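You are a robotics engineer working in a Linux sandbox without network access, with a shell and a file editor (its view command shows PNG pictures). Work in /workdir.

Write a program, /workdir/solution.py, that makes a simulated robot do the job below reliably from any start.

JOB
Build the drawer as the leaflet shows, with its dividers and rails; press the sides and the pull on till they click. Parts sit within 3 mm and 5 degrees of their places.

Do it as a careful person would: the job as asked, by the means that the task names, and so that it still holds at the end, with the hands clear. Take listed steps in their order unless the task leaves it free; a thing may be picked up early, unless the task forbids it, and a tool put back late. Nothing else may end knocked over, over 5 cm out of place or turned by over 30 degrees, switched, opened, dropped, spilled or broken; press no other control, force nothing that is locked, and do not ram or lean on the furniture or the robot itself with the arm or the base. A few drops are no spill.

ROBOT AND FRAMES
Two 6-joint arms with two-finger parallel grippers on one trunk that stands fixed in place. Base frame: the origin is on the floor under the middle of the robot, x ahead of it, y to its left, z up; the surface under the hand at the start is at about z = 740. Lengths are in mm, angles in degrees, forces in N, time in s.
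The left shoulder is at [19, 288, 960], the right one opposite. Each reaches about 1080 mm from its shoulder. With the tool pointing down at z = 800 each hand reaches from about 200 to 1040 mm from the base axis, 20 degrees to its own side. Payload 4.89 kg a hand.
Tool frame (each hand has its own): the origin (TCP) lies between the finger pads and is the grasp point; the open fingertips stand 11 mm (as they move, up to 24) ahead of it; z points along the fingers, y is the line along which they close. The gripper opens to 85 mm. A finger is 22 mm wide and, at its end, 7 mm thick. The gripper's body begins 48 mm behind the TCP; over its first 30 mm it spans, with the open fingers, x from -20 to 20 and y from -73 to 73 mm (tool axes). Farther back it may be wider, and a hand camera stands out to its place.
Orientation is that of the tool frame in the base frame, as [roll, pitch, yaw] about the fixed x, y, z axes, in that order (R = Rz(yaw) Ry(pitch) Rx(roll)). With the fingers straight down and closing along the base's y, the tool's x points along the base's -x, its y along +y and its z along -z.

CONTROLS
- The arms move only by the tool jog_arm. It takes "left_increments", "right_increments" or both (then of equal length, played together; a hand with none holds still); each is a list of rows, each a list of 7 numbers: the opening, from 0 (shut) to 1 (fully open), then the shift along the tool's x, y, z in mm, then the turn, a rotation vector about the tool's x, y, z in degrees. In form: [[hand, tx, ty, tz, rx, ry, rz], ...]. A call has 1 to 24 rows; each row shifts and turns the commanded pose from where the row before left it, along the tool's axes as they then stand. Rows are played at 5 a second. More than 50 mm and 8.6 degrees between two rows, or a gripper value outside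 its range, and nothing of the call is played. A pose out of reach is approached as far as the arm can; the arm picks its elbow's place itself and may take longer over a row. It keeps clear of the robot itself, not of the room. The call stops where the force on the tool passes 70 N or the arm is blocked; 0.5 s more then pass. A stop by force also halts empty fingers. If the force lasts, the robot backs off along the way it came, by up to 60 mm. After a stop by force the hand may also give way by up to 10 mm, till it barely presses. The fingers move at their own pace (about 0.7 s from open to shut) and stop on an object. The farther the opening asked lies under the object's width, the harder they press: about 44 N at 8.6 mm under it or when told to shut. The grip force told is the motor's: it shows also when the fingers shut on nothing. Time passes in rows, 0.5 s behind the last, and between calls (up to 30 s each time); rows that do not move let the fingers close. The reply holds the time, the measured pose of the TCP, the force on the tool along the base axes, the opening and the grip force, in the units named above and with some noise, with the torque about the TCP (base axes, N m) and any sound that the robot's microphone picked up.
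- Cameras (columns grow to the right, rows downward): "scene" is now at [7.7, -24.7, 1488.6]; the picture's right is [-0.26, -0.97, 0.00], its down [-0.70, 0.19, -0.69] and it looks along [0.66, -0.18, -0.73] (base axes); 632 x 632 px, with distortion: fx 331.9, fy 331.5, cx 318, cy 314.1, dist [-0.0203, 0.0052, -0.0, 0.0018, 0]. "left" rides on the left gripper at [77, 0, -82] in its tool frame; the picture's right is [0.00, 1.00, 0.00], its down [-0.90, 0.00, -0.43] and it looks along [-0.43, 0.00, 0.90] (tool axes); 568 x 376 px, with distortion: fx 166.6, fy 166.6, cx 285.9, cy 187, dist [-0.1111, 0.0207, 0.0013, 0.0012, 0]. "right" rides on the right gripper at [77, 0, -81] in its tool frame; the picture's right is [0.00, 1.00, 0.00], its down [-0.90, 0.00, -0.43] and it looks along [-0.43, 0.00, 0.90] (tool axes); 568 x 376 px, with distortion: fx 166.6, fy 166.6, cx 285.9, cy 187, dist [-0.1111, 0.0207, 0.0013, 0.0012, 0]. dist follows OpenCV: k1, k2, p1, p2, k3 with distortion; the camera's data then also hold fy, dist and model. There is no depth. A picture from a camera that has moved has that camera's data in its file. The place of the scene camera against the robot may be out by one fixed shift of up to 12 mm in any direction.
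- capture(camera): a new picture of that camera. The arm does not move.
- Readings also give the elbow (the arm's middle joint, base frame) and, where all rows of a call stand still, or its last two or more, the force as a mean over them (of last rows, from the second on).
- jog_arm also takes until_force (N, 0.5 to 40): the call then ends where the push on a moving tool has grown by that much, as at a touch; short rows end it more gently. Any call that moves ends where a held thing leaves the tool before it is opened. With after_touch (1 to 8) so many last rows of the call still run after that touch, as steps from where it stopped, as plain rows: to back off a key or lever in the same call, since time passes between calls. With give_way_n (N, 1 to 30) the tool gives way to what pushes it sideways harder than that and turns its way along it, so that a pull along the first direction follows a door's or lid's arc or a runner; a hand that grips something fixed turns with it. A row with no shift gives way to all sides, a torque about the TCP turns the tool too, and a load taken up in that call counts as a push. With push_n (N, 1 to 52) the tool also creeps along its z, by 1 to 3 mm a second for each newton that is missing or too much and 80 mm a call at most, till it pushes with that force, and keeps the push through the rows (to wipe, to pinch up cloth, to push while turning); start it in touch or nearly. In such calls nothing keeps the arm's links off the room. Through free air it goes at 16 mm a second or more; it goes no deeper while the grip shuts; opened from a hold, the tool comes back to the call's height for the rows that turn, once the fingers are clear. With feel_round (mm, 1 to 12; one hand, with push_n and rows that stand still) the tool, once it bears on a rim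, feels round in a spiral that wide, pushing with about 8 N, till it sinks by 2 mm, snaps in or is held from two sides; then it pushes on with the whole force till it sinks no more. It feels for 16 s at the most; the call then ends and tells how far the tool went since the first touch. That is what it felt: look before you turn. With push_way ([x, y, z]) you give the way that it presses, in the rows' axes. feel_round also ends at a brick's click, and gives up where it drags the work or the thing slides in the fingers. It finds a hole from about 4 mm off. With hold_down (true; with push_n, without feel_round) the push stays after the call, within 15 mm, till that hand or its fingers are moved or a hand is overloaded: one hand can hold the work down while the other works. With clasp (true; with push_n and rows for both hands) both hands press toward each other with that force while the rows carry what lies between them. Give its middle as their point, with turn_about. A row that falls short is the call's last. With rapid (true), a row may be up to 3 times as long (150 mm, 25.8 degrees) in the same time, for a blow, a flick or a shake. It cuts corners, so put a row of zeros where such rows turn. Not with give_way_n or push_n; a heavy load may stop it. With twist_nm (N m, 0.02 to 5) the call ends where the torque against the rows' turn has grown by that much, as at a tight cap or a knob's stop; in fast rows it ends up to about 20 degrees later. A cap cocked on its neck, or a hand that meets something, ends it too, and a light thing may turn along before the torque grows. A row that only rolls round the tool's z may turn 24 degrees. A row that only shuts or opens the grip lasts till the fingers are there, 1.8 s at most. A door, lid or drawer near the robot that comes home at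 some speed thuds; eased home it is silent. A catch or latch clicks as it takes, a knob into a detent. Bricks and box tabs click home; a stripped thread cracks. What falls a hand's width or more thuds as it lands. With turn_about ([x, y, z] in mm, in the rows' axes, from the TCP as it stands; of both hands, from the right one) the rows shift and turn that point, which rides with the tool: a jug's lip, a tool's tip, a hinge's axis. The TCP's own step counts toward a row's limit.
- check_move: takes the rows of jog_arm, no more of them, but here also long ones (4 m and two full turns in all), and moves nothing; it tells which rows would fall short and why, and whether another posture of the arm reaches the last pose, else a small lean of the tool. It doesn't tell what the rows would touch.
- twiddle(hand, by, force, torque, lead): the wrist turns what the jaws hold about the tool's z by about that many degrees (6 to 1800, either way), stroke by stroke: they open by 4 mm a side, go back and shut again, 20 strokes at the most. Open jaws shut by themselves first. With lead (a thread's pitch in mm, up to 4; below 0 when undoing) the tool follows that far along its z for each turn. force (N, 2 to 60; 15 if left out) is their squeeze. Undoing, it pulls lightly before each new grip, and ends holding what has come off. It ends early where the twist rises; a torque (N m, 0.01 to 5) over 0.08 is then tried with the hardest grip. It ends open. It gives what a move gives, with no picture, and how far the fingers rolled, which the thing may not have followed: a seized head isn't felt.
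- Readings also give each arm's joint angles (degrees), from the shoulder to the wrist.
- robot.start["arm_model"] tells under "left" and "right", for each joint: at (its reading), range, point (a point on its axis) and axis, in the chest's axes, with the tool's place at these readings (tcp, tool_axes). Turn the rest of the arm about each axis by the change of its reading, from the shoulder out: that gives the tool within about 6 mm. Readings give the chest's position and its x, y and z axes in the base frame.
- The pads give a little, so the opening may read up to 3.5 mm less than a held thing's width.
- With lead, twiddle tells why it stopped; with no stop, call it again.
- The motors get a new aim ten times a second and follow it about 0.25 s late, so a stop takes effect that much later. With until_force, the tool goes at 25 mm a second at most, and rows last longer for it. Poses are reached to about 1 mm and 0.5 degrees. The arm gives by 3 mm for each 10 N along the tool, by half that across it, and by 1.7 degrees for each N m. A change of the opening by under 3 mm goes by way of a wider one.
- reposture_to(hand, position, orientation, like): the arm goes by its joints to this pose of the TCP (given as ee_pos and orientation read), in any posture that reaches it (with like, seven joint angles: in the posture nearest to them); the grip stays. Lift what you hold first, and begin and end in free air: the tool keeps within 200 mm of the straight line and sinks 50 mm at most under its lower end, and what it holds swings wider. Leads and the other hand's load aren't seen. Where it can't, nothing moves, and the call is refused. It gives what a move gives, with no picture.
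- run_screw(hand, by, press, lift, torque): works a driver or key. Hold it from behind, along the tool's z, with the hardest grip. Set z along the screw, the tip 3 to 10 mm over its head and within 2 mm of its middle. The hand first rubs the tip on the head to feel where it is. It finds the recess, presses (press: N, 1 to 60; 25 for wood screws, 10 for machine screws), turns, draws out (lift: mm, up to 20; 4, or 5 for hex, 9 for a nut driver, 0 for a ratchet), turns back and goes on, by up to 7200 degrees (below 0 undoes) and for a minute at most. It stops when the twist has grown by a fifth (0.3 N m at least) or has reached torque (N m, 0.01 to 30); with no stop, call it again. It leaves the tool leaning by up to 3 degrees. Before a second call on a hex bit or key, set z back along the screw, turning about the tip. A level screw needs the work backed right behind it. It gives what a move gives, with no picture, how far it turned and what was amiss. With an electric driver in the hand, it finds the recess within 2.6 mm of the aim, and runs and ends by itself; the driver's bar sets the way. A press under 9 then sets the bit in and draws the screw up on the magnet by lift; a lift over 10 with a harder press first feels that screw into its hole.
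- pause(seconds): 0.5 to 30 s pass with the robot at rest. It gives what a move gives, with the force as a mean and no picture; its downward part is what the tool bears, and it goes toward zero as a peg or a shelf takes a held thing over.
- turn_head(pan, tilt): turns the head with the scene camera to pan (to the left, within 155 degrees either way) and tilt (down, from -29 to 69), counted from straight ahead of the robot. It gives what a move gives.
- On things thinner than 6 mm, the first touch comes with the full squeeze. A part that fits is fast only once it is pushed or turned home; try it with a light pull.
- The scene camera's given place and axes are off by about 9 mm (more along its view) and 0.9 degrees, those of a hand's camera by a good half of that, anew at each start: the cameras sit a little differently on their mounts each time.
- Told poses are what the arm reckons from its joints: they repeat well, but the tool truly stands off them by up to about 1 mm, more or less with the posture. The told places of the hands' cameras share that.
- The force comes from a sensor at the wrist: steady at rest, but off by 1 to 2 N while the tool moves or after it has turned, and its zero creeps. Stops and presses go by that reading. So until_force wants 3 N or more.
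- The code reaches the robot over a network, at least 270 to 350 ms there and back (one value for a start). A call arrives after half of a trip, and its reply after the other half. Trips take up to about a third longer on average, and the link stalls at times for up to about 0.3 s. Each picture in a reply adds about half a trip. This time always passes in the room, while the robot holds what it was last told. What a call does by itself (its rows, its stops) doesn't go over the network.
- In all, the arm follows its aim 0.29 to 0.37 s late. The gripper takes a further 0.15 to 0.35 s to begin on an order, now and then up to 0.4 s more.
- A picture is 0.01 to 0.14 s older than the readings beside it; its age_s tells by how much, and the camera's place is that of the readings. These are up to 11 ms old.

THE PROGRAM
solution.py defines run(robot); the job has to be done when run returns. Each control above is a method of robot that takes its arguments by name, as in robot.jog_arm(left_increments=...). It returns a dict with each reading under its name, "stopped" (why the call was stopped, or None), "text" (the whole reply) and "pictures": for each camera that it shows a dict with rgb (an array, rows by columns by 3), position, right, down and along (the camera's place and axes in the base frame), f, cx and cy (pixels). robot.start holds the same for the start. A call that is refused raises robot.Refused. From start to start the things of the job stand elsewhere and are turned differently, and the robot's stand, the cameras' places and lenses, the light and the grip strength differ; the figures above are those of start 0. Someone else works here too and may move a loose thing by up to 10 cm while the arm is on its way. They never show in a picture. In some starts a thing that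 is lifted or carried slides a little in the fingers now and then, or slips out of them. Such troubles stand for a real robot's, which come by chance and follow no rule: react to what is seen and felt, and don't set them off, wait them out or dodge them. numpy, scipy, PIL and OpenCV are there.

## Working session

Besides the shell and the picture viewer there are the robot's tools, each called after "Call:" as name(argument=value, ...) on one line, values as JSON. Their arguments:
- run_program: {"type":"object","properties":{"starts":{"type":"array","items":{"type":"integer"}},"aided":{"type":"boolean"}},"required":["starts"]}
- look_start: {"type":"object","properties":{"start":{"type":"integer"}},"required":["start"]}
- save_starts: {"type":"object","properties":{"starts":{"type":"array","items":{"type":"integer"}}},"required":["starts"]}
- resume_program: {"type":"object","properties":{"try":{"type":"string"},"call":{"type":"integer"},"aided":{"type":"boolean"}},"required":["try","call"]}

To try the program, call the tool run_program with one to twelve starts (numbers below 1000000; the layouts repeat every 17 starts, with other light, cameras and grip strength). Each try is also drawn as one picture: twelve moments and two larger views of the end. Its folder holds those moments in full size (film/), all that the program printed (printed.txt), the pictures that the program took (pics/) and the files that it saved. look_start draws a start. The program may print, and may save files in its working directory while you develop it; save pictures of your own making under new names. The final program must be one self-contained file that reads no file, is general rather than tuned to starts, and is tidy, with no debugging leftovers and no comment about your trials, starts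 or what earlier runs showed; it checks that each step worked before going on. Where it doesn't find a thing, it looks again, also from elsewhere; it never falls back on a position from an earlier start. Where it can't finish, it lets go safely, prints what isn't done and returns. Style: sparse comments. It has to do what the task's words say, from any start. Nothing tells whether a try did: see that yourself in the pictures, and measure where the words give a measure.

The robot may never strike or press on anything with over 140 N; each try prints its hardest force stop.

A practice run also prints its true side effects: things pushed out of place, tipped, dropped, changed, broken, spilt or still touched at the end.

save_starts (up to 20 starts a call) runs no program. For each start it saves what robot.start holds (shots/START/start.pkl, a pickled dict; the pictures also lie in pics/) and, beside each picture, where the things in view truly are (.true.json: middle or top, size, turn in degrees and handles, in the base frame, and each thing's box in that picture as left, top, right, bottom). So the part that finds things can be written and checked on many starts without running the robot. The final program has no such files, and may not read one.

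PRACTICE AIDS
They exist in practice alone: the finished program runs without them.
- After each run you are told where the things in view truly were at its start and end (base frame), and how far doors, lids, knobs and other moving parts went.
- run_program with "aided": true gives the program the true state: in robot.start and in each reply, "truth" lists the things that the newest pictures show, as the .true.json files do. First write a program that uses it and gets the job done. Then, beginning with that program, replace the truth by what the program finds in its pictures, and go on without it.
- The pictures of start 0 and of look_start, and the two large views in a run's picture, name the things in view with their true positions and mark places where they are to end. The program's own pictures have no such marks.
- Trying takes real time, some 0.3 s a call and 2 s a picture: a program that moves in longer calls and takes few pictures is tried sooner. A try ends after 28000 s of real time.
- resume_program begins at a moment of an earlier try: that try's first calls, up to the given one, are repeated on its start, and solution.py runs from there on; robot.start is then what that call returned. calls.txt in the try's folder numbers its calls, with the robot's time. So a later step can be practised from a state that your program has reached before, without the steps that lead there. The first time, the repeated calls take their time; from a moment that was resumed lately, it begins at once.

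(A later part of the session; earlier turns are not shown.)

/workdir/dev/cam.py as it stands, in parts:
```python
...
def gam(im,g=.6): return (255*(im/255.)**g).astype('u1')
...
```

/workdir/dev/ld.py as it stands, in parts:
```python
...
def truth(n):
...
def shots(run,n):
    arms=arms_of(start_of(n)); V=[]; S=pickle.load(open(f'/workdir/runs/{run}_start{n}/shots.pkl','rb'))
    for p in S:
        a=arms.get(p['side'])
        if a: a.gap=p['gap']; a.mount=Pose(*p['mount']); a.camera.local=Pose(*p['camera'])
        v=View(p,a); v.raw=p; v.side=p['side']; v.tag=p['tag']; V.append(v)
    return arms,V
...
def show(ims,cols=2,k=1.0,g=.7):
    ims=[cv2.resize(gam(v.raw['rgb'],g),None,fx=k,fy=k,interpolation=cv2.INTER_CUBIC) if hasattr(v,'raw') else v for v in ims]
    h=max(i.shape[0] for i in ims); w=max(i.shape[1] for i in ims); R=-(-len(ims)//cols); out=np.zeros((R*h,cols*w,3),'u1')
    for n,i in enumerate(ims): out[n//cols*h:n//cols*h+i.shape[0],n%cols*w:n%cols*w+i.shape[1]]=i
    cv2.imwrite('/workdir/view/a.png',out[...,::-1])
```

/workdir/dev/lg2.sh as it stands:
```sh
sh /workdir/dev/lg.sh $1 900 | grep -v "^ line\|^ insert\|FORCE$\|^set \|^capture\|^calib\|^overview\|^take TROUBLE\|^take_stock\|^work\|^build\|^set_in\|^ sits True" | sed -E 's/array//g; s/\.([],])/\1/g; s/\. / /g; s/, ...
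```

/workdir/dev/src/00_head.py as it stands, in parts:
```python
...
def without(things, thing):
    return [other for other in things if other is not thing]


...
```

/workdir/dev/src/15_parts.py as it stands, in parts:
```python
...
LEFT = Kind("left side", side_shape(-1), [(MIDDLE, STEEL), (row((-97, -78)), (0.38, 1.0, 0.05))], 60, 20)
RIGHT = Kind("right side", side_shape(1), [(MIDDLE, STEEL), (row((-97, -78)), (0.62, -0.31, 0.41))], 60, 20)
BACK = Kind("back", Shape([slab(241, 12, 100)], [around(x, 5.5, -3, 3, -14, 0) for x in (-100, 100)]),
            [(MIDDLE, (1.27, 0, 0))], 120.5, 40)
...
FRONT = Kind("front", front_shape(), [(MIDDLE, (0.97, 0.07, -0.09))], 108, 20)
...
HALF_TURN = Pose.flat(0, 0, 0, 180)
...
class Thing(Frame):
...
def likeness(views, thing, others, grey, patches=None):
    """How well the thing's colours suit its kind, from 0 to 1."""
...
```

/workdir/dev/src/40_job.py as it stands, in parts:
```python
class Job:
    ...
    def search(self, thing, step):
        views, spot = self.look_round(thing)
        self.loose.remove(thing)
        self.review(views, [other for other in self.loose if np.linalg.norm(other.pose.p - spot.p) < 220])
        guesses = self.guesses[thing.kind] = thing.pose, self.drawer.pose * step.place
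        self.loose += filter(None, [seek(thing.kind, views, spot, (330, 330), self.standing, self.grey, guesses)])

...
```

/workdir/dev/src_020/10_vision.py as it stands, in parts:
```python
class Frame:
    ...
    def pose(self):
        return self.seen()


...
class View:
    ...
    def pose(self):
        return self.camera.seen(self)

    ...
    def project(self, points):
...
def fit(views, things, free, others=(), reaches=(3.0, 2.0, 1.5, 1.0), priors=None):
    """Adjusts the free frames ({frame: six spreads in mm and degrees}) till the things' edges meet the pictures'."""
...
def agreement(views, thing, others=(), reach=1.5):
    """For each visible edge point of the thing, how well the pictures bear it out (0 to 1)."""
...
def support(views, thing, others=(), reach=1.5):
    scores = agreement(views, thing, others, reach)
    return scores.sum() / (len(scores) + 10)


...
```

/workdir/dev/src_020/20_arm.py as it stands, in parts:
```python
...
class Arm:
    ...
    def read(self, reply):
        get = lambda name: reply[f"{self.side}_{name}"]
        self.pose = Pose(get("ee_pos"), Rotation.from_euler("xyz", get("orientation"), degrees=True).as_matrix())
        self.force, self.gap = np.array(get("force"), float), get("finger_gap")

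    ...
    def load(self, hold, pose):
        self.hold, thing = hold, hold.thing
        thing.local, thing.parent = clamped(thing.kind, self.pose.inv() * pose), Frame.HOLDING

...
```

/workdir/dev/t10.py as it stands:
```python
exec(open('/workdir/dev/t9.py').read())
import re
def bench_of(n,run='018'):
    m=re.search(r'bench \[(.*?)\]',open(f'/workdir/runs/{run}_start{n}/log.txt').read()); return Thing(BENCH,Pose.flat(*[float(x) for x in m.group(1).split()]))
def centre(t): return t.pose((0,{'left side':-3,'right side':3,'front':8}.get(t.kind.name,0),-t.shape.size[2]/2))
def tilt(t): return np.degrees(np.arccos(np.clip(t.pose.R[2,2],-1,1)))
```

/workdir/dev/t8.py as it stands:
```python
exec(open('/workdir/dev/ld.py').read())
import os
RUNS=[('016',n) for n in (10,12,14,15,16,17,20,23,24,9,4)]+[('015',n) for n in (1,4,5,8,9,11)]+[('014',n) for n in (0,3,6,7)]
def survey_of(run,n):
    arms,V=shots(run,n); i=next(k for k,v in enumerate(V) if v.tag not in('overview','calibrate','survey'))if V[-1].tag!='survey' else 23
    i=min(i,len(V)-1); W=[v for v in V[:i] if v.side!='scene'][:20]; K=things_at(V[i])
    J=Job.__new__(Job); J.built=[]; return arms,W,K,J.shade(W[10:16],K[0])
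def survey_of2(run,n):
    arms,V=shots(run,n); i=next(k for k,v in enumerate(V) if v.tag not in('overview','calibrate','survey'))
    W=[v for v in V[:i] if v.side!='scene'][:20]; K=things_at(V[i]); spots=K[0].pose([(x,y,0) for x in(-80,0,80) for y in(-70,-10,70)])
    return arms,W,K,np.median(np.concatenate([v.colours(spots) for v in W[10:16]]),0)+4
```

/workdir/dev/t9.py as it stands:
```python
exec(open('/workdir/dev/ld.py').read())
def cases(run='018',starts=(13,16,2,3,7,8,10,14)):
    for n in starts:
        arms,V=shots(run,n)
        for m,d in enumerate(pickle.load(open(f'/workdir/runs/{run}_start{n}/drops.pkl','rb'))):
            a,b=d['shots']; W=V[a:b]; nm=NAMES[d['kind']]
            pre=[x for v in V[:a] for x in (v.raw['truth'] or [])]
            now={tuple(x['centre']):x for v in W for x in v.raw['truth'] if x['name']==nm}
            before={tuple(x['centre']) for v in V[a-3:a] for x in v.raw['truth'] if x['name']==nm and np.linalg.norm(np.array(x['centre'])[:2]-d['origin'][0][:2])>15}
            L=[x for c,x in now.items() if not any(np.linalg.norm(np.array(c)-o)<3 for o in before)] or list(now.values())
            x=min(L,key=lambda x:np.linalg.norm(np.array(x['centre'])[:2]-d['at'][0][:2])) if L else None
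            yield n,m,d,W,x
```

```bash
cd /workdir; cat dev/lg.sh; for n in 115 103; do echo == $n; sh dev/lg.sh 021_start$n 200 | sed -n '/STEP pull/,$p'; done; grep -l "does not click" runs/*/printed.txt
```

```text
sed -E -e 's/(left|right) joints allow a turn[^/]*//; s/stopped in row/row/; s/\{.until_force.: /{/; s/the force on the tool changed by as much as was asked.*/FORCE/; s/\((left|right) hand\)://; s/  */ /g; s/\[ /[/g; s/ \]/]/g; s/array//; s/ sway \[[^]]*\]//' /workdir/runs/$1/log.txt | cut -c1-${2:-200}
== 115
STEP pull call 435
 there #182 [840.9 -127. 759. 81.9] [0.71 0.53] like 0.69
 there #183 [840.9 -127. 759. 81.8] [0.71 0.53 0.31] like 0.88
take pull None right grip [0. -1.67 10.23] (0.0, ([0., 8.])) gap 66.0 47.7 held [-1.96 1.32 -11.82 -8. -0.02 -0.] F [0.4 0.2 -1.2] call 445 39s
 line #185 D [657.9 -124.1 -95.1] s 0.68 0.64 0.45 0.54 held [-0.7 0.1 -10.8] -0.3 off [1.4 -1.2 47.1 -0.2 -0. -0.3] 
 line #187 D [657.9 -124.1 -95.1] s 0.68 0.66 0.57 0.57 held [-1.5 -0.4 -10.4] -0.2 off [-0.6 -0.7 25.2 -0.7 -0.1 0.3] 
 line #189 D [657.9 -124. -95.1] s 0.68 0.68 0.55 0.63 held [-0.5 -0.5 -10.7] 0.2 off [1.3 -0.5 7.4 0.6 0.4 0.3] 
 jog 462 r 8 {10} [509.4 -111.1 889.4] F [-0.3 0.2 0.6] T [-0.03 0.05 0.05] gap 47.2 / row 7 FORCE
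 line #191 D [658.3 -124.1 -95.1] s 0.65 0.69 0.58 0.64 held [-0.1 -0.4 -10.6] 0.4 off [0.5 -0.1 0.4 0.3 0.5 -0.1] 
 jog 466 r 8 {15} [509.5 -109.8 887.6] F [-1.5 0.1 -1.1] T [0.12 0.2 0.03] gap 47.2 / row 8 FORCE
 line #193 D [658.4 -123.9 -95.1] s 0.66 0.69 0.60 0.63 held [0.1 -0.6 -9.1] 1.1 off [-0.4 -0.5 0.4 1.9 0.7 0.1] 
 line #195 D [658.1 -124. -95.1] s 0.64 0.68 0.56 0.61 held [0.2 -0.8 -8.1] 1.8 off [0.4 -0.6 -0.2 2.3 0.6 0.1] 
 insert above seat -2.4 F [-3.6 -1.3 15.9] set() call 472
 sits True [0.1 -0.1 0.5 0.2 0.2 -0.1] s 0.61 0.57
 jog 481 r 20 {20} [522.3 -111.5 901.5] F [-0.4 0.4 2.1] T [-0.03 0.04 0.] gap 0.0 / row 17 FORCE
 jog 482 r 20 {35} [522.7 -111.3 901.5] F [-1. 0.4 3.] T [-0.02 0.03 -0.01] gap 0.0 / row 10 FORCE
 press pull right False set()
set_in TROUBLE the pull does not click
 there #200 [512.7 -111.4 877.3 84.6] [0.59 0.68] like 0.73
 there #201 [512.6 -111.3 877.2 84.8] [0.6 0.69 0.63] like 0.85
take pull None right grip [0. 0. 6.13] (0.0, ([0., 0.])) gap 66.0 46.4 held [-1.65 0.02 -6.09 -0.15 -0.01 -0.] F [0. 0. -1.] call 494 34s
 line #203 D [658.3 -124. -95.] s 0.65 0.63 0.39 0.57 held [-0.9 -0.6 -4.] -0.7 off [1.5 -0.3 48.3 -0.3 -1. -0.1] 
 line #205 D [658.4 -124. -95.] s 0.62 0.65 0.47 0.56 held [-1. -0.7 -4.3] -0.5 off [-0.2 -0.2 23.9 -0.3 0.5 0.3] 
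 line #207 D [658.2 -123.9 -95.1] s 0.63 0.65 0.48 0.64 held [-1. -0.6 -4.5] -0.5 off [-0.2 0.5 9.8 0.4 -0.1 0.] 
 jog 511 r 8 {10} [512.1 -111.3 883.1] F [1.2 0.4 0.6] T [0.01 0.02 0.] gap 46.4 / heard: snap / row 7 FORCE
 line #209 D [658.4 -124. -95.1] s 0.63 0.65 0.53 0.63 held [-0.7 -0.8 -4.6] -0.2 off [-0.2 0.6 0. 0.6 0.4 0.1] 
 insert above seat 0.4 F [1.2 0.4 0.6] {'snap'} call 513
 sits True [-0.2 0.5 0.1 0.2 0.3 0.2] s 0.58 0.65
set pull None call 519 154s
END 522 calls 213 shots 3200 s jog 1668 capture 462
== 103
STEP pull call 423
 there #180 [849.9 -108.9 759. 84.2] [0.75 0.55] like 0.68
 there #181 [849.8 -109. 759. 84.3] [0.74 0.56 0.55] like 0.60
 jog 433 r 7 {} [853.6 -116.1 783.8] F [2.8 -1. 11.2] T [-0.02 0.12 0.02] gap 0.0 / row 1 the held thing left the tool; the commanded pose is now the measured one
take TROUBLE the pull did not get between the fingers
search #187 [(([825., -105., 759., 0., -0., 82.]), array([825.5, -104.5, 749.5]), (4, 4, 0, 0, 0, 1.5))] TRUE [] 54s
 there #188 [825.5 -104.5 759. 81.8] [0.71 0.53] like 0.68
 there #189 [825.5 -104.4 759. 81.8] [0.71 0.53 0.71] like 0.67
take pull None left grip [46.36 0. 8.6] (180.0, ([-32., 0.])) gap 66.0 46.4 held [33.34 -0.01 -32.13 49.76 -0.13 172.96] F [0.1 0. -1.1] call 457 74s
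 locate #190 [-35.3 1.3 32.4 -172.8 -0. 49.9] s 0.52 0.69 F [0.7 0.1 -0.6] [3.7 2.5 -7.7]
 locate #192 [-35.4 1.1 32.6 -172.6 -0.2 49.8] s 0.52 0.66 F [0.1 -0.2 -0.9] [4.4 2.5 -7.6]
hand over left to right [-3.31 0. 8.31] (0.0, ([16., 0.])) held [-1.28 0. -6.37 -0.02 16.09 0.] F [-0.1 -0.2 0.] call 469 65s
 line #195 D [662.6 -203.1 -96.6] s 0.65 0.75 0.52 0.42 held [-0.9 -0.8 -4.8] 16.7 off [0.3 -0.3 47.7 -0.9 0.9 -0.] 
 line #197 D [662.6 -203. -96.6] s 0.64 0.74 0.44 0.67 held [-0. -0.9 -5.] 15.7 off [1.1 -0.2 25.1 0.4 -0.8 -0.2] 
 line #199 D [662.6 -203.3 -96.7] s 0.64 0.73 0.47 0.68 held [0.6 -1. -4.8] 16.9 off [-0.1 0.5 17.5 0.9 0.9 0.4] 
 line #201 D [663. -203.3 -96.7] s 0.64 0.72 0.43 0.67 held [1.4 -0.9 -5.6] 16.1 off [-0.1 0.9 23.2 -0.4 -0.8 -0.5] 
 line #203 D [662.9 -203.2 -96.7] s 0.63 0.74 0.51 0.65 held [1. -0.6 -5.8] 17.0 off [-0.3 -0.4 8.2 -0.2 0.9 0.3] 
 jog 496 r 8 {10} [517.1 -184.3 884.9] F [-1.2 0.5 -0.2] T [-0.05 0.01 0.02] gap 46.4 / row 6 FORCE
 line #205 D [662.8 -203.3 -96.7] s 0.64 0.73 0.50 0.69 held [0.1 -0.7 -5.4] 16.3 off [-1.6 -0.5 1.2 -0.1 -0.4 -0.1] 
 jog 500 r 8 {15} [517.3 -186.5 885.] F [-3.4 1.5 1.2] T [-0.01 0.09 -0.01] gap 46.4 / row 8 FORCE
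 line #207 D [663. -203.3 -96.7] s 0.65 0.73 0.51 0.68 held [0.1 -0.7 -5.3] 16.3 off [0.7 -0.3 1.2 -0.4 -0.3 -0.1] 
 jog 504 r 8 {20} [517.4 -185.6 884.9] F [-4.4 1.4 1.7] T [-0.02 0.06 0.01] gap 46.4 / row 8 FORCE
 line #209 D [663.2 -203.4 -96.7] s 0.65 0.74 0.51 0.69 held [0.1 -0.7 -5.4] 16.3 off [-0.2 -0.4 1.2 -0.2 -0.3 -0.1] 
 insert above seat 1.2 F [-4.4 1.4 1.7] set() call 506
 sits True [1. -0.3 0.3 0.3 0. -0.4] s 0.52 0.76
 jog 514 r 20 {20} [527.3 -189.2 902.1] F [-0.4 -0.1 1.6] T [0.06 0.06 0.01] gap 0.0 / row 17 FORCE
 jog 515 r 20 {35} [527.5 -189.1 902.] F [-0.7 0.5 3.5] T [-0.05 0.03 -0.01] gap 0.0 / row 10 FORCE
 press pull right False set()
set_in TROUBLE the pull does not click
 there #214 [518. -187. 877.6 83.1] [0.62 0.77] like 0.88
 there #215 [518. -186.8 877.5 83.1] [0.63 0.77 0.69] like 0.80
take pull None right grip [0. 0. 6.13] (0.0, ([0., 0.])) gap 66.0 46.4 held [-0.86 0.04 -6.89 -0.23 -0.35 -0.] F [-0.2 -0.1 -1.] call 527 32s
 line #217 D [663.1 -202.9 -96.6] s 0.67 0.80 0.40 0.54 held [-0.4 -0.8 -4.2] -0.7 off [1. -0.9 49.4 -0.2 -0.8 -0.5] 
 line #219 D [663.2 -203. -96.6] s 0.66 0.79 0.48 0.53 held [0.7 -0.7 -4.4] -0.2 off [0.2 0.1 23.8 -0.5 0.9 0.1] 
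 line #221 D [663.3 -203.4 -96.6] s 0.64 0.80 0.56 0.56 held [0.9 -0.4 -5.6] -0.1 off [0.6 -0.1 9. -0.2 -0.2 -0.2] 
 jog 544 r 8 {10} [516.6 -187.2 884.3] F [-2.6 0.1 1.1] T [0.07 0.36 -0.23] gap 46.4 / heard: snap / row 6 FORCE
 line #223 D [663.2 -203.2 -96.6] s 0.64 0.79 0.45 0.62 held [-0.2 -0.6 -4.2] -1.1 off [-0.5 -1.1 1.6 0. -0.5 -0.5] 
 insert above seat 1.1 F [-2.6 0.1 1.1] {'snap'} call 546
 sits True [-0.2 0.3 0.6 0.1 0.2 0.3] s 0.49 0.75
set pull None call 552 151s
END 555 calls 227 shots 3239 s jog 1608 capture 471
runs/016_start23/printed.txt
runs/016_start24/printed.txt
runs/021_start103/printed.txt
runs/021_start104/printed.txt
runs/021_start107/printed.txt
runs/021_start115/printed.txt
runs/021_start116/printed.txt
```

```bash
cd /workdir; sh dev/lg2.sh 021_start109 260 | sed -n '/STEP crossD/,$p' | head -40; echo; sh dev/lg.sh 021_start118 220 | sed -n '1,8p;/STEP right/,/STEP back/p' | head -70
```

```text
STEP crossD call 145
 there #64 [717 86.5 809 178.1] [0.63 0.64]
 there #65 [716.8 86.7 809 178.1] [0.62 0.64 0.7]
take crossD None right grip [20 0 -8] 180.0, [0, 0] gap 28.0 7.9 held [19.84 0 7.37 0.16 0 180] F [0 -0.2 -0.9] call 154 23s
STEP crossD call 178
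 there #78 [718.4 132.3 809 178.1] [0.62 0.68]
 there #79 [718.4 132.8 809 178.1] [0.61 0.66 0.69]
take crossD None right grip [20 0 -8] 180.0, [0, 0] gap 28.0 7.9 held [20.72 0 8.22 0.16 -0 -180] F [-0.2 0 -1.1] call 187 24s
 jog 188 r 15 {} [692.3 -253.9 973.3] F [0.4 0 -0.3] gap 0.0 / heard: thud / row 15 the held thing left the tool; 
search #85 [[715, -117, 800, 0, -0, -177], [714.8, -117.1, 770]] TRUE [] 56s
search #90 [[715, -117, 800, -0, 0, -177], [714.8, -117.1, 770]] TRUE [] 51s
search #95 [[715, -117, 800, 0, -1, -177], [714.7, -117 , 770]] TRUE [] 51s
search #100 [[715, -117, 800, 0, -0, -177], [714.6, -117 , 770]] TRUE [] 49s
search #105 [[714, -117, 800, -0, 0, -177], [714.5, -117 , 770]] TRUE [] 52s
search #110 [[715, -117, 800, -0, 0, -177], [714.9, -116.8, 770]] TRUE [] 62s
search #115 [[714, -117, 800, 0, -1, -177], [714.5, -117.2, 770]] TRUE [] 66s
search #120 [[715, -117, 800, 0, -1, -177], [714.8, -117.3, 770]] TRUE [] 68s
search #125 [[715, -117, 800, 0, -1, -177], [714.8, -117.4, 770]] TRUE [] 78s
END 299 calls 125 shots 2423 s jog 774 capture 227

capture keys ['stopped', 'text', 'taken', 'pictures']
overview bench [835.1 -210.5 740. 89.5] bottom [680.1 -209.1 756. -84.5] 15s
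calib left [0.66 3.02 -1.15 0.05 0.25 -0.35] [682.2 -213.4 756. -84.9] [0.73 0.71 0.74 0.72 0.7 0.75] 51s
calib right [-2.54 3.79 -3.39 -0.11 0.24 -0.] [683.3 -213.3 756. -84.8] [0.77 0.71 0.75 0.74 0.72 0.74] 44s
survey [836.5 -210.3 740. 90.] front [666 -575 883 -12]; back [681 -506 849 -12]; left side [640 40 824 -6]; right side [727 -684 815 -164]; cross divider [645 91 809 174]; cross divider [650 136 809 174]; long divider [
STEP left side call 46
 there #22 [639.9 40.5 824. -6.2] [0.66 0.49] like 0.79
 there #23 [640.2 40.7 824. -6.2] [0.65 0.5 0.72] like 0.96
STEP right side call 79
 there #36 [727.1 -684.6 815. -164.2] [0.51 0.57] like 0.47
 there #37 [726.3 -684.8 815. -164.1] [0.48 0.54 0.53] like 0.48
take right side None right grip [0. 0. -8.] (0.0, ([0., 0.])) gap 34.0 14.0 held [-2.38 0. 8.21 0. 0.09 0.] F [-0.4 -0.2 -3.] call 89 27s
 line #39 D [683.1 -213.1 -84.7] s 0.60 0.65 0.32 0.40 held [-2.5 -0.7 7.] 0.7 off [-0.1 -1.2 40.4 -0.2 0.5 -0.5] 
 line #41 D [683.1 -212.8 -84.7] s 0.58 0.62 0.32 0.41 held [-3. -1. 6.8] 0.7 off [-0.2 -0.9 19.3 0.1 0. -0.2] 
 line #43 D [683.2 -211.9 -84.8] s 0.59 0.64 0.30 0.39 held [-2.6 -0.9 6.3] 1.5 off [0.8 -0.3 9.8 0. 0.7 -0.] 
 line #45 D [683.3 -212.2 -84.7] s 0.59 0.62 0.32 0.40 held [-2.6 -0.8 6.7] 1.4 off [-0.2 0.3 20.5 -0.3 -0.3 -0.] 
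 jog 112 r 15 {14} [697.4 -337.9 834.6] F [0.3 -0.4 -2.9] T [0.06 0.04 0.01] gap 14.0 / row 15 FORCE
 line #47 D [683.1 -211.7 -84.8] s 0.57 0.63 0.31 0.42 held [-2.4 -0.8 6.6] 2.0 off [0.4 -0. 9.8 0.2 0.6 0.1] 
 line #49 D [683.2 -212.2 -84.7] s 0.58 0.62 0.33 0.41 held [-2.2 -0.8 7.] 2.0 off [-0.2 0.4 21.3 0. 0.1 0.] 
 jog 121 r 15 {14} [697.8 -338.3 834.2] F [-0.8 0.4 -1.6] T [0.01 -0.07 0.02] gap 14.0 / row 15 FORCE
 line #51 D [683.3 -212. -84.7] s 0.58 0.63 0.33 0.40 held [-1.7 -0.7 7.3] 2.8 off [1. -0.1 10. -0.1 0.6 -0.2] 
 line #53 D [683.1 -212.2 -84.7] s 0.59 0.62 0.35 0.39 held [-1.6 -0.8 7.1] 2.8 off [0.8 -1.3 20.4 -0.2 0.2 0.3] 
 line #55 D [684.3 -212.1 -84.5] s 0.56 0.63 0.32 0.40 held [-1.6 -0.8 6.7] 3.6 off [-1.7 1.6 9.2 0.2 0.5 -1.] 
 line #57 D [684.2 -212.7 -84.5] s 0.58 0.64 0.35 0.38 held [-1.3 -1.3 8.1] 3.8 off [0.6 -0.7 22.6 0.3 0.2 -0.4] 
 jog 140 r 15 {14} [698.6 -337.3 833.6] F [-0.1 -0.3 -1.3] T [0.02 -0.07 0.] gap 14.0 / row 15 FORCE
 line #59 D [684. -212.1 -84.5] s 0.57 0.63 0.30 0.40 held [-1.1 -0.9 6.9] 4.5 off [0.8 0.6 9.2 0.1 0.7 0.1] 
 line #61 D [684.2 -212.5 -84.5] s 0.58 0.64 0.31 0.40 held [-1.2 -1. 7.6] 4.5 off [-0.3 0.2 20.8 -0.1 0.3 -0.] 
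 jog 149 r 15 {14} [698.5 -338.1 833.2] F [-1.3 0.8 -1.5] T [0.05 0.07 -0.04] gap 14.0 / row 15 FORCE
 line #63 D [684.9 -212.6 -84.3] s 0.56 0.66 0.31 0.42 held [-0.6 -0.9 7.] 5.5 off [-0.3 0.3 9. 0.2 0.7 -0.7] 
insert TROUBLE the right side does not go in
set_in TROUBLE the right side does not go in
 jog 158 r 9 {8} [726.4 -684.6 805.3] F [0.7 0.2 0.5] T [-0.03 0.08 0.01] gap 14.0 / row 9 FORCE
put back [-0.7 -1.2 -2.6 -0. 5.2 -1.5] [726.7 -683.5 812.4 -165.6]
search #70 [(([730., -684., 815., 0., -1., -164.]), array([729.6, -684.8, 777.5]), (4, 4, 0, 3, 0, 1.5))] TRUE [] 74s
 there #71 [729.3 -684.8 815. -164.4] [0.51 0.55] like 0.54
 there #72 [729.1 -685. 815. -164.3] [0.5 0.55 0.51] like 0.55
take right side None right grip [0. 0. -8.] (0.0, ([0., 0.])) gap 34.0 14.0 held [-1.71 0. 9. 0. 0. 0.] F [0.6 -0.4 -3.7] call 181 41s
 line #74 D [685.1 -214.1 -84.2] s 0.59 0.61 0.31 0.40 held [-1.8 -0.8 7.8] 0.6 off [1. -1.7 40.4 0.1 0.6 -0.6] 
 line #76 D [685.1 -213.6 -84.2] s 0.57 0.64 0.33 0.44 held [-1.9 -1. 7.5] 0.6 off [-0.5 -0.4 19.2 -0.1 -0. -0.1] 
 jog 194 r 15 {14} [701.1 -339.4 834.] F [-1.7 0.4 0.1] T [-0.03 -0.16 0.01] gap 14.0 / row 10 FORCE
 line #78 D [685. -212.6 -84.3] s 0.58 0.62 0.31 0.40 held [-2.1 -1.1 7.] 1.2 off [1. -1.4 9.9 0.1 0.6 -0.1] 
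 line #80 D [684.8 -213.2 -84.2] s 0.59 0.59 0.32 0.41 held [-2. -1.1 7.1] 1.3 off [0.6 0.2 20.5 -0.1 0.3 -0.1] 
 jog 203 r 15 {14} [700. -338.1 833.9] F [-1.3 0.4 -2.8] T [-0.02 -0.18 0.02] gap 14.0 / row 15 FORCE
 line #82 D [685. -212.7 -84.2] s 0.57 0.62 0.33 0.40 held [-1.6 -0.8 7.2] 2.2 off [0.4 0.6 9.8 0. 0.6 0.1] 
 line #84 D [685. -212.8 -84.2] s 0.57 0.59 0.33 0.42 held [-1.5 -0.8 7.1] 2.1 off [-0.5 0.1 20.1 -0.1 0. 0.1] 
 jog 212 r 15 {14} [699.6 -340. 834.] F [-0.4 0.3 -3.4] T [-0.02 -0.17 0.] gap 14.0 / row 10 FORCE
 line #86 D [685.1 -212.8 -84.2] s 0.57 0.63 0.31 0.42 held [-1.3 -1.1 7.4] 2.4 off [0.1 -1.6 9.9 0.2 0.5 0.6] 
 line #88 D [685.2 -212.9 -84.2] s 0.57 0.64 0.32 0.44 held [-1.3 -1.2 7.4] 2.5 off [-0.3 -0. 20.3 0.1 0.1 -0.] 
 jog 221 r 15 {14} [699.6 -340. 833.8] F [-0.8 0. -1.1] T [0.11 0.02 -0.04] gap 14.0 / row 10 FORCE
 line #90 D [685.6 -212.7 -84.1] s 0.56 0.62 0.31 0.45 held [-1.1 -1.1 7.2] 3.2 off [-0.9 -1.7 9.7 -0.1 0.6 0.5] 
 line #92 D [685.8 -213.4 -84.] s 0.57 0.62 0.32 0.44 held [-1.2 -1.3 7.5] 3.1 off [-0.7 0.6 19.9 0.2 -0.1 -0.1] 
 jog 230 r 15 {14} [701.4 -338.8 833.6] F [0.2 1.2 -1.7] T [-0.06 -0.08 0.] gap 14.0 / row 15 FORCE
 line #94 D [685.7 -213. -84.] s 0.57 0.62 0.34 0.40 held [-0.6 -1. 7.4] 4.0 off [1.4 -0.1 9.8 0.2 0.8 -0.] 
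 line #96 D [685.8 -212.9 -84.1] s 0.58 0.60 0.36 0.42 held [-0.7 -1. 7.3] 3.9 off [-0.6 -0.1 20.6 -0.2 -0.2 0.] 
 jog 239 r 15 {14} [699.6 -339. 832.] F [1. -0.8 -0.9] T [0.01 -0.09 0.1] gap 14.0 / row 15 FORCE
 line #98 D [688. -213.1 -83.5] s 0.56 0.63 0.29 0.40 held [-1.2 -1.1 7.] 3.7 off [-4.5 -0.1 7.8 -0.3 -0.4 -0.3] 
 jog 242 r 2 {12} [702.4 -339.2 832.4] F [3. 0.3 -1.] T [-0.01 -0.01 0.02] gap 14.0 / row 2 FORCE
 jog 243 r 11 {10} [701.4 -339.4 831.1] F [-0.7 -2.1 -4.9] T [-0.05 -0.06 0.13] gap 14.0 / row 5 FORCE
 line #100 D [689.6 -212.4 -83.1] s 0.57 0.63 0.32 0.35 held [-2.4 -1. 7.1] 1.9 off [-6.6 -0.8 6.9 -0.3 -1.8 -0.4] 
insert TROUBLE the right side does not go in
set_in TROUBLE the right side does not go in
 jog 252 r 9 {8} [728.8 -684.5 805.3] F [0. 0.5 -2.9] T [-0.11 0.03 0.02] gap 14.0 / row 9 FORCE
put back [-2.4 -1.3 -1.9 -0.3 1.7 -1.] [731.1 -683. 813.1 -165.3]
search #107 [(([731., -685., 815., 0., -1., -164.]), array([731.2, -685. , 777.5]), (4, 4, 0, 3, 0, 1.5))] TRUE [] 100s
 there #108 [731.3 -684.7 815. -164.5] [0.51 0.57] like 0.49
 there #109 [731. -684.9 815. -164.3] [0.5 0.56 0.52] like 0.52
take right side None right grip [0. 0. -8.] (0.0, ([0., 0.])) gap 34.0 14.0 held [-2.46 0. 8.3 0. -0.1 0.] F [0.6 -0.1 -2.8] call 275 50s
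 line #111 D [689.8 -213.8 -83.1] s 0.58 0.64 0.31 0.43 held [-2.2 -0.7 7.7] 0.5 off [0.5 -1.6 41.5 0.2 0.5 -0.7] 
 line #113 D [689.7 -213.4 -83.1] s 0.56 0.60 0.29 0.46 held [-2.7 -0.9 7.3] 0.4 off [-0.6 -1. 19.1 0. -0. -0.4] 
 line #115 D [689.5 -212.4 -83.2] s 0.57 0.64 0.31 0.44 held [-2.7 -1.1 6.5] 1.0 off [1. -0.6 9.7 -0.3 0.5 0.] 
```

```bash
cd /workdir; sed -n '/^def find/,/^def [a-z]/p' dev/src_016/15_parts.py | head -40; python3 - <<'E'
exec(open('/workdir/dev/ld.py').read())
arms,V=shots('021',115)
def crop(v,p,r=45,k=5,g=.45):
    u=v.project(np.array([p]))[0].round().astype(int); im=np.pad(v.raw['rgb'],((r,r),(r,r),(0,0)))[u[1]:u[1]+2*r,u[0]:u[0]+2*r]
    return cv2.resize(gam(im,g),(380,380),interpolation=cv2.INTER_CUBIC)
ims=[]
for i in (181,182,183): ims.append(crop(V[i],(841,-127,752),60 if i<183 else 110))
for i,z in ((186,915),(188,895),(198,870),(204,915),(206,895),(212,870)): ims.append(crop(V[i],(513,-111,z),50))
show(ims,3)
E
```

```text
def find(kind, count, views, area, half, known, grey):
    """The things of this kind that the views show in the area, apart from the known ones."""
    found = []
    for z in kind.tops:
        for pose in outlines(views, area, half, z, kind.shape.size, 6 + 2 * count):
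            ways = [Thing(kind, pose * Pose.flat(0, 0, 0, yaw)) for yaw in ((0,) if kind.either_way else (0, 180))]
            ways = [thing for thing in ways if not overlap(thing, known) and likeness(views, thing, known, grey) > 0.15]
            for thing in ways:
                fit(views, [thing], {thing: (5, 5, 0, 0, 0, 2)}, known, reaches=(2.0, 1.2))
            if ways:
                thing = max(ways, key=lambda thing: (agreement(views, thing, known) - 0.3).sum())
                found.append((support(views, thing, known) * likeness(views, thing, known, grey) ** 0.3, thing))
    things = []
    for score, thing in sorted(found, key=lambda pair: -pair[0]):
        if score > 0.33 and len(things) < count and not overlap(thing, things):
            things.append(thing)
    return things
```

View /workdir/view/a.png

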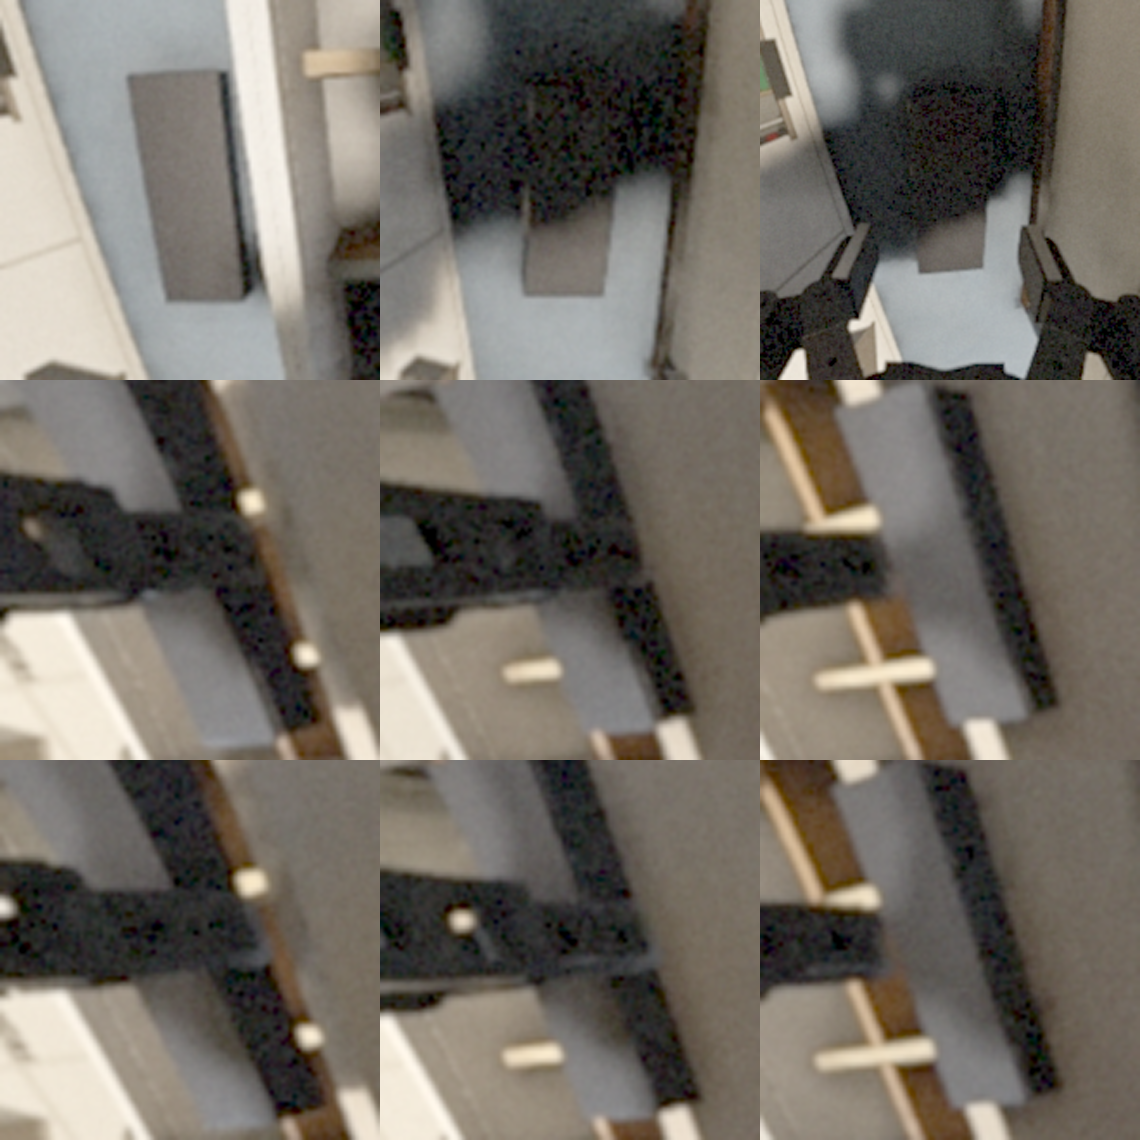

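```bash
cd /workdir; grep -n PULL dev/src_016/*.py | cut -c1-220; python3 - <<'E'
import glob,re,json
for r in sorted(glob.glob('/workdir/runs/01[4569]_*')+glob.glob('/workdir/runs/02[01]_*')):
    n=int(r.split('start')[1]); log=open(r+'/log.txt').read()
    m=re.search(r'survey.*?pull \[([^\]]*)\]',log)
    T=[t for t in json.load(open(f'/workdir/shots/{n%17}/pics/000_scene.true.json'))['things'] if t['name']=='edge pull']
    if m and T and 'take pull' in log:
        y=float(m.group(1).split()[3]); print(r[14:],n%17,'true',T[0]['yaw'],'est',y,'diff',round((y-T[0]['yaw']+90)%360-90),'noclick' if 'press pull right False' in log or 'press pull left False' in log or 'does not click' in log else '', 'takes',log.count('take pull'))
E
```

```text
dev/src_016/15_parts.py:64:PULL = Kind("pull", Shape([slab(120, 46, 19)]), [(row((-40, 0, 40)), (0.2, 0.05, 0))], 60, 0, flat=True)
dev/src_016/15_parts.py:67:PARTS = FRONT, BACK, LEFT, RIGHT, CROSS, LONG, PULL, RAIL
dev/src_016/15_parts.py:91:    Step(PULL, Pose.flat(0, -146.2, 121.8, 0), (16.5,), True),
dev/src_016/40_job.py:179:            fit([own, side], [thing], {thing: (3, 1, 3, 2 if thing.kind is PULL else 0.1, 2, 1)}, self.assembly, (4, 2.5, 1.5, 1))
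dev/src_016/40_job.py:235:        yaw = yaw_and_lean(arm.aim)[0] if thing.kind is PULL else wrap(2 * (thing.pose.yaw + 90 - arm.posture(arm.aim)[1])) / 2 + arm.posture(arm.aim)[1]
dev/src_016/40_job.py:236:        spot = aimed(thing.pose((0, 11 if thing.kind is PULL else 0, 24)), yaw)
dev/src_016/40_job.py:268:            if thing.kind is PULL:
014_start9 9 true -98.0 est 82.0 diff 180  takes 1
015_start11 11 true -45.0 est -45.0 diff 0  takes 2
015_start8 8 true -102.0 est -102.0 diff 0  takes 1
015_start9 9 true -98.0 est 82.0 diff 180  takes 1
016_start10 10 true -92.0 est -92.0 diff 0  takes 1
016_start12 12 true -95.0 est -94.0 diff 1  takes 1
016_start14 14 true 95.0 est 95.0 diff 0  takes 1
016_start15 15 true -85.0 est -85.0 diff 0  takes 1
016_start20 3 true -71.0 est -71.0 diff 0  takes 1
016_start23 6 true -96.0 est 84.0 diff 180 noclick takes 2
016_start24 7 true -89.0 est 91.0 diff 180 noclick takes 2
016_start9 9 true -98.0 est -98.0 diff 0  takes 1
019_start2 2 true -98.0 est -97.0 diff 1  takes 1
020_start13 13 true -98.0 est 82.0 diff 180  takes 1
020_start16 16 true -104.0 est 76.0 diff 180  takes 2
020_start17 0 true -92.0 est -92.0 diff 0  takes 1
021_start103 1 true -96.0 est 84.0 diff 180 noclick takes 2
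021_start104 2 true -98.0 est 82.0 diff 180 noclick takes 2
021_start105 3 true -71.0 est -71.0 diff 0  takes 1
021_start106 4 true -96.0 est -97.0 diff -1  takes 1
021_start107 5 true 132.0 est -48.0 diff 180 noclick takes 2
021_start108 6 true -96.0 est -96.0 diff 0  takes 1
021_start110 8 true -102.0 est -102.0 diff 0  takes 1
021_start113 11 true -45.0 est -45.0 diff 0  takes 1
021_start115 13 true -98.0 est 82.0 diff 180 noclick takes 2
021_start116 14 true 95.0 est -85.0 diff 180 noclick takes 2
021_start118 16 true -104.0 est -104.0 diff 0  takes 1
```

```bash
cd /workdir; python3 - <<'E'
exec(open('/workdir/dev/t10.py').read())
def crop(v,p,r=45,g=.45):
    u=v.project(np.array([p]))[0].round().astype(int); im=np.pad(v.raw['rgb'],((r,r),(r,r),(0,0)))[u[1]:u[1]+2*r,u[0]:u[0]+2*r]
    return cv2.resize(gam(im,g),(300,300),interpolation=cv2.INTER_CUBIC)
ims=[]
for n,m,d,W,x in cases():
    if x and x['centre'][2]>700: print(n,m,d['kind'],x['tilt'],x['foot_top_z'],end=' | ')
    if d['kind']=='pull' and x and x['tilt']>150 and len(ims)<16:
        ims+=[crop(v,x['centre'],42) for v in W[:4]]
show(ims,4)
E
```

```text
13 0 left side 0 [740.0, 815.0] | 13 1 right side 90 [756.0, 776.0] | 13 2 back 0 [749.0, 849.0] | 13 3 cross divider 21 [748.0, 807.0] | 13 4 cross divider 90 [767.0, 775.0] | 13 5 long divider 0 [749.0, 809.0] | 13 6 long divider 0 [749.0, 809.0] | 13 7 front 107 [740.0, 816.0] | 13 8 rail 18 [740.0, 815.0] | 13 9 pull 180 [740.0, 759.0] | 16 0 left side 0 [749.0, 824.0] | 16 1 back 92 [757.0, 787.0] | 16 2 cross divider 110 [755.0, 784.0] | 16 3 cross divider 0 [749.0, 809.0] | 16 4 long divider 0 [749.0, 809.0] | 16 5 long divider 0 [749.0, 809.0] | 16 6 front 0 [749.0, 883.0] | 16 7 rail 0 [740.0, 758.0] | 16 8 pull 22 [740.0, 775.0] | 2 0 left side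 0 [749.0, 824.0] | 2 1 right side 0 [740.0, 815.0] | 2 2 cross divider 0 [749.0, 809.0] | 2 3 cross divider 80 [748.0, 768.0] | 2 4 long divider 0 [749.0, 809.0] | 2 5 long divider 90 [767.0, 775.0] | 2 6 front 9 [742.0, 908.0] | 2 7 rail 0 [740.0, 758.0] | 2 8 rail 20 [756.0, 854.0] | 2 9 pull 0 [740.0, 759.0] | 3 0 left side 0 [749.0, 824.0] | 3 1 right side 0 [749.0, 824.0] | 3 2 back 64 [751.0, 815.0] | 3 3 cross divider 0 [749.0, 809.0] | 3 4 cross divider 0 [749.0, 809.0] | 3 5 long divider 0 [749.0, 809.0] | 3 6 long divider 0 [749.0, 809.0] | 3 7 front 59 [767.0, 868.0] | 3 8 rail 7 [740.0, 777.0] | 3 9 rail 0 [740.0, 758.0] | 3 10 pull 152 [756.0, 795.0] | 7 0 left side 67 [740.0, 788.0] | 7 1 right side 7 [746.0, 848.0] | 7 2 back 40 [759.0, 843.0] | 7 3 cross divider 0 [749.0, 809.0] | 7 4 cross divider 0 [749.0, 809.0] | 7 5 long divider 89 [754.0, 765.0] | 7 6 long divider 90 [767.0, 775.0] | 7 7 front 90 [740.0, 773.0] | 7 8 rail 90 [740.0, 750.0] | 7 9 rail 90 [740.0, 750.0] | 7 10 pull 90 [740.0, 786.0] | 8 0 left side 69 [740.0, 797.0] | 8 1 right side 90 [756.0, 776.0] | 8 2 back 15 [756.0, 865.0] | 8 3 cross divider 90 [776.0, 789.0] | 8 4 cross divider 0 [749.0, 809.0] | 8 5 long divider 88 [755.0, 798.0] | 8 6 long divider 0 [749.0, 809.0] | 8 7 front 0 [740.0, 874.0] | 8 8 rail 9 [760.0, 812.0] | 8 9 pull 180 [740.0, 759.0] | 10 0 left side 62 [745.0, 799.0] | 10 1 right side 9 [746.0, 846.0] | 10 3 cross divider 103 [756.0, 777.0] | 10 4 cross divider 101 [756.0, 808.0] | 10 5 long divider 0 [749.0, 809.0] | 10 6 long divider 0 [749.0, 809.0] | 10 7 front 0 [740.0, 874.0] | 10 8 rail 0 [740.0, 758.0] | 10 9 rail 0 [740.0, 758.0] | 10 10 pull 0 [740.0, 759.0] | 14 0 left side 0 [740.0, 815.0] | 14 1 right side 63 [740.0, 792.0] | 14 2 back 90 [767.0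, 779.0] | 14 3 cross divider 110 [755.0, 783.0] | 14 4 cross divider 0 [749.0, 809.0] | 14 5 long divider 25 [749.0, 806.0] | 14 6 long divider 0 [749.0, 809.0] | 14 7 front 0 [740.0, 874.0] | 14 8 rail 90 [740.0, 750.0] | 14 9 pull 180 [756.0, 775.0] | 
```

View /workdir/view/a.png

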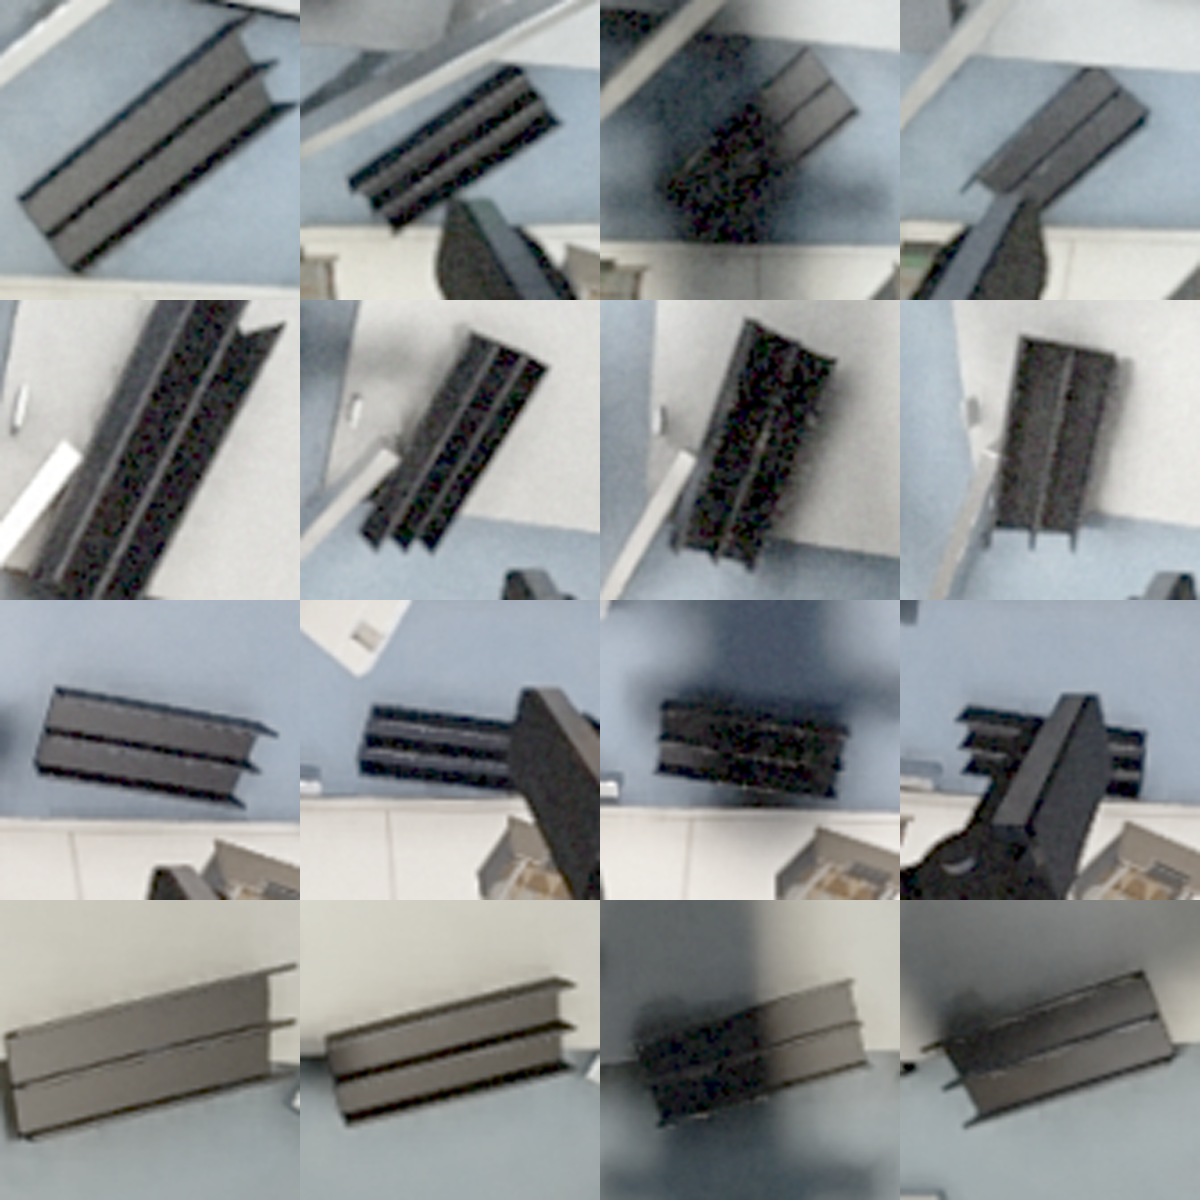

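```bash
cd /workdir; cat > dev/t13.py <<'E'
exec(open('/workdir/dev/t8.py').read())
R=[('021',n) for n in (118,106,113,115,116,104,103,105,107,108,109,110)]+[('016',n) for n in (10,12,15,17,9,16)]
for run,n in R[int(sys.argv[1])::2]:
    arms,W,K,grey=survey_of2(run,n); out=[]
    for t in truth(n):
        if t.kind not in (LEFT,RIGHT,BACK,FRONT): continue
        k=next(x for x in K if x.kind is t.kind); others=without(K,k); p=k.pose if k.pose.R[:,0]@t.pose.R[:,0]>0 else k.pose*HALF_TURN; res=[]
        for q in (p,p*HALF_TURN):
            x=Thing(t.kind,q); fit(W,[x],{x:x.freedom},others,reaches=(2,1.2)); a=agreement(W,x,others)
            res.append(((a-.3).sum(),support(W,x,others),likeness(W,x,others,grey)))
        out.append('%s %4d/%4d s%.2f/%.2f l%.2f/%.2f'%(t.kind.name[0],*np.array(res).T.ravel()))
    print(n,' | '.join(out),flush=True)
E
(python3 dev/t13.py 0 > /tmp/a0 2>&1 &  python3 dev/t13.py 1 > /tmp/a1 2>&1; wait); cat /tmp/a0 /tmp/a1
```

```text
118 b  619/ 539 s0.69/0.63 l0.88/0.88 | f  484/ 289 s0.58/0.58 l0.87/0.86 | l 1015/ 613 s0.58/0.52 l0.98/0.00 | r  248/ 142 s0.61/0.45 l0.57/0.02
113 b  679/ 625 s0.78/0.72 l0.85/0.85 | f  822/ 544 s0.67/0.68 l0.92/0.92 | l 1414/ 913 s0.68/0.60 l0.88/0.00 | r 1178/ 665 s0.65/0.54 l0.83/0.04
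116 b  505/ 442 s0.68/0.62 l0.99/0.99 | f  536/ 306 s0.57/0.62 l0.93/0.93 | l  504/ 349 s0.62/0.47 l0.74/0.00 | r  885/ 567 s0.59/0.52 l0.96/0.10
103 b  489/ 425 s0.72/0.65 l0.99/0.99 | f  482/ 306 s0.60/0.59 l0.99/0.99 | l 1163/ 687 s0.64/0.53 l0.93/0.00 | r  875/ 539 s0.60/0.52 l0.96/0.09
107 b  522/ 459 s0.71/0.64 l0.99/0.99 | f  598/ 375 s0.59/0.56 l0.96/0.96 | l 1158/ 684 s0.60/0.53 l0.85/0.00 | r  663/ 443 s0.56/0.51 l0.94/0.08
109 b  637/ 571 s0.72/0.66 l0.96/0.96 | f  746/ 385 s0.62/0.63 l0.99/0.99 | l 1417/ 732 s0.62/0.50 l0.95/0.00 | r  957/ 547 s0.57/0.49 l0.88/0.13
10 b  550/ 465 s0.73/0.64 l0.98/0.98 | f  362/ 153 s0.64/0.38 l0.99/0.99 | l 1117/ 563 s0.59/0.49 l0.99/0.00 | r  869/ 533 s0.54/0.49 l0.96/0.10
15 b  822/ 748 s0.76/0.70 l0.99/0.99 | f  713/ 446 s0.64/0.63 l0.97/0.97 | l 1338/ 791 s0.65/0.56 l0.92/0.00 | r  259/ 148 s0.58/0.46 l0.73/0.16
9 b  537/ 479 s0.68/0.63 l0.99/0.99 | f  559/ 327 s0.59/0.55 l0.95/0.95 | l 1233/ 673 s0.61/0.51 l0.94/0.00 | r  939/ 597 s0.56/0.51 l0.99/0.08
106 b  562/ 516 s0.71/0.66 l0.98/0.98 | f  453/ 317 s0.58/0.61 l0.96/0.96 | l 1106/ 556 s0.58/0.47 l1.00/0.00 | r  787/ 468 s0.57/0.43 l0.96/0.04
115 b  646/ 550 s0.72/0.64 l0.97/0.96 | f  639/ 391 s0.59/0.58 l0.91/0.91 | l  407/ 267 s0.56/0.50 l0.86/0.00 | r 1054/ 554 s0.56/0.48 l0.92/0.06
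104 b  526/ 474 s0.69/0.63 l0.98/0.98 | f  397/ 247 s0.59/0.61 l0.99/0.99 | l 1361/ 715 s0.63/0.52 l0.97/0.00 | r 1314/ 799 s0.62/0.55 l0.96/0.10
105 b  530/ 461 s0.75/0.67 l0.95/0.95 | f  556/ 361 s0.61/0.57 l0.94/0.94 | l 1085/ 645 s0.57/0.51 l0.96/0.00 | r  801/ 508 s0.55/0.50 l0.93/0.05
108 b  543/ 477 s0.71/0.64 l0.97/0.97 | f  546/ 323 s0.61/0.58 l0.96/0.96 | l 1053/ 646 s0.59/0.51 l0.99/0.00 | r  951/ 614 s0.59/0.53 l0.91/0.11
110 b  603/ 538 s0.72/0.66 l0.98/0.98 | f  585/ 328 s0.60/0.63 l0.99/0.99 | l 1153/ 703 s0.62/0.45 l0.94/0.00 | r  965/ 647 s0.59/0.53 l0.95/0.09
12 b  562/ 509 s0.73/0.67 l0.93/0.93 | f  648/ 384 s0.63/0.60 l0.93/0.92 | l 1108/ 547 s0.61/0.43 l0.81/0.00 | r  958/ 530 s0.61/0.50 l0.82/0.05
17 b  509/ 446 s0.68/0.61 l0.89/0.88 | f  443/ 304 s0.54/0.57 l0.99/0.98 | l 1000/ 630 s0.54/0.49 l0.93/0.00 | r  715/ 508 s0.53/0.50 l0.92/0.18
Traceback (most recent call last):
  File "/workdir/dev/t13.py", line 7, in <module>
    k=next(x for x in K if x.kind is t.kind); others=without(K,k); p=k.pose if k.pose.R[:,0]@t.pose.R[:,0]>0 else k.pose*HALF_TURN; res=[]
StopIteration
```

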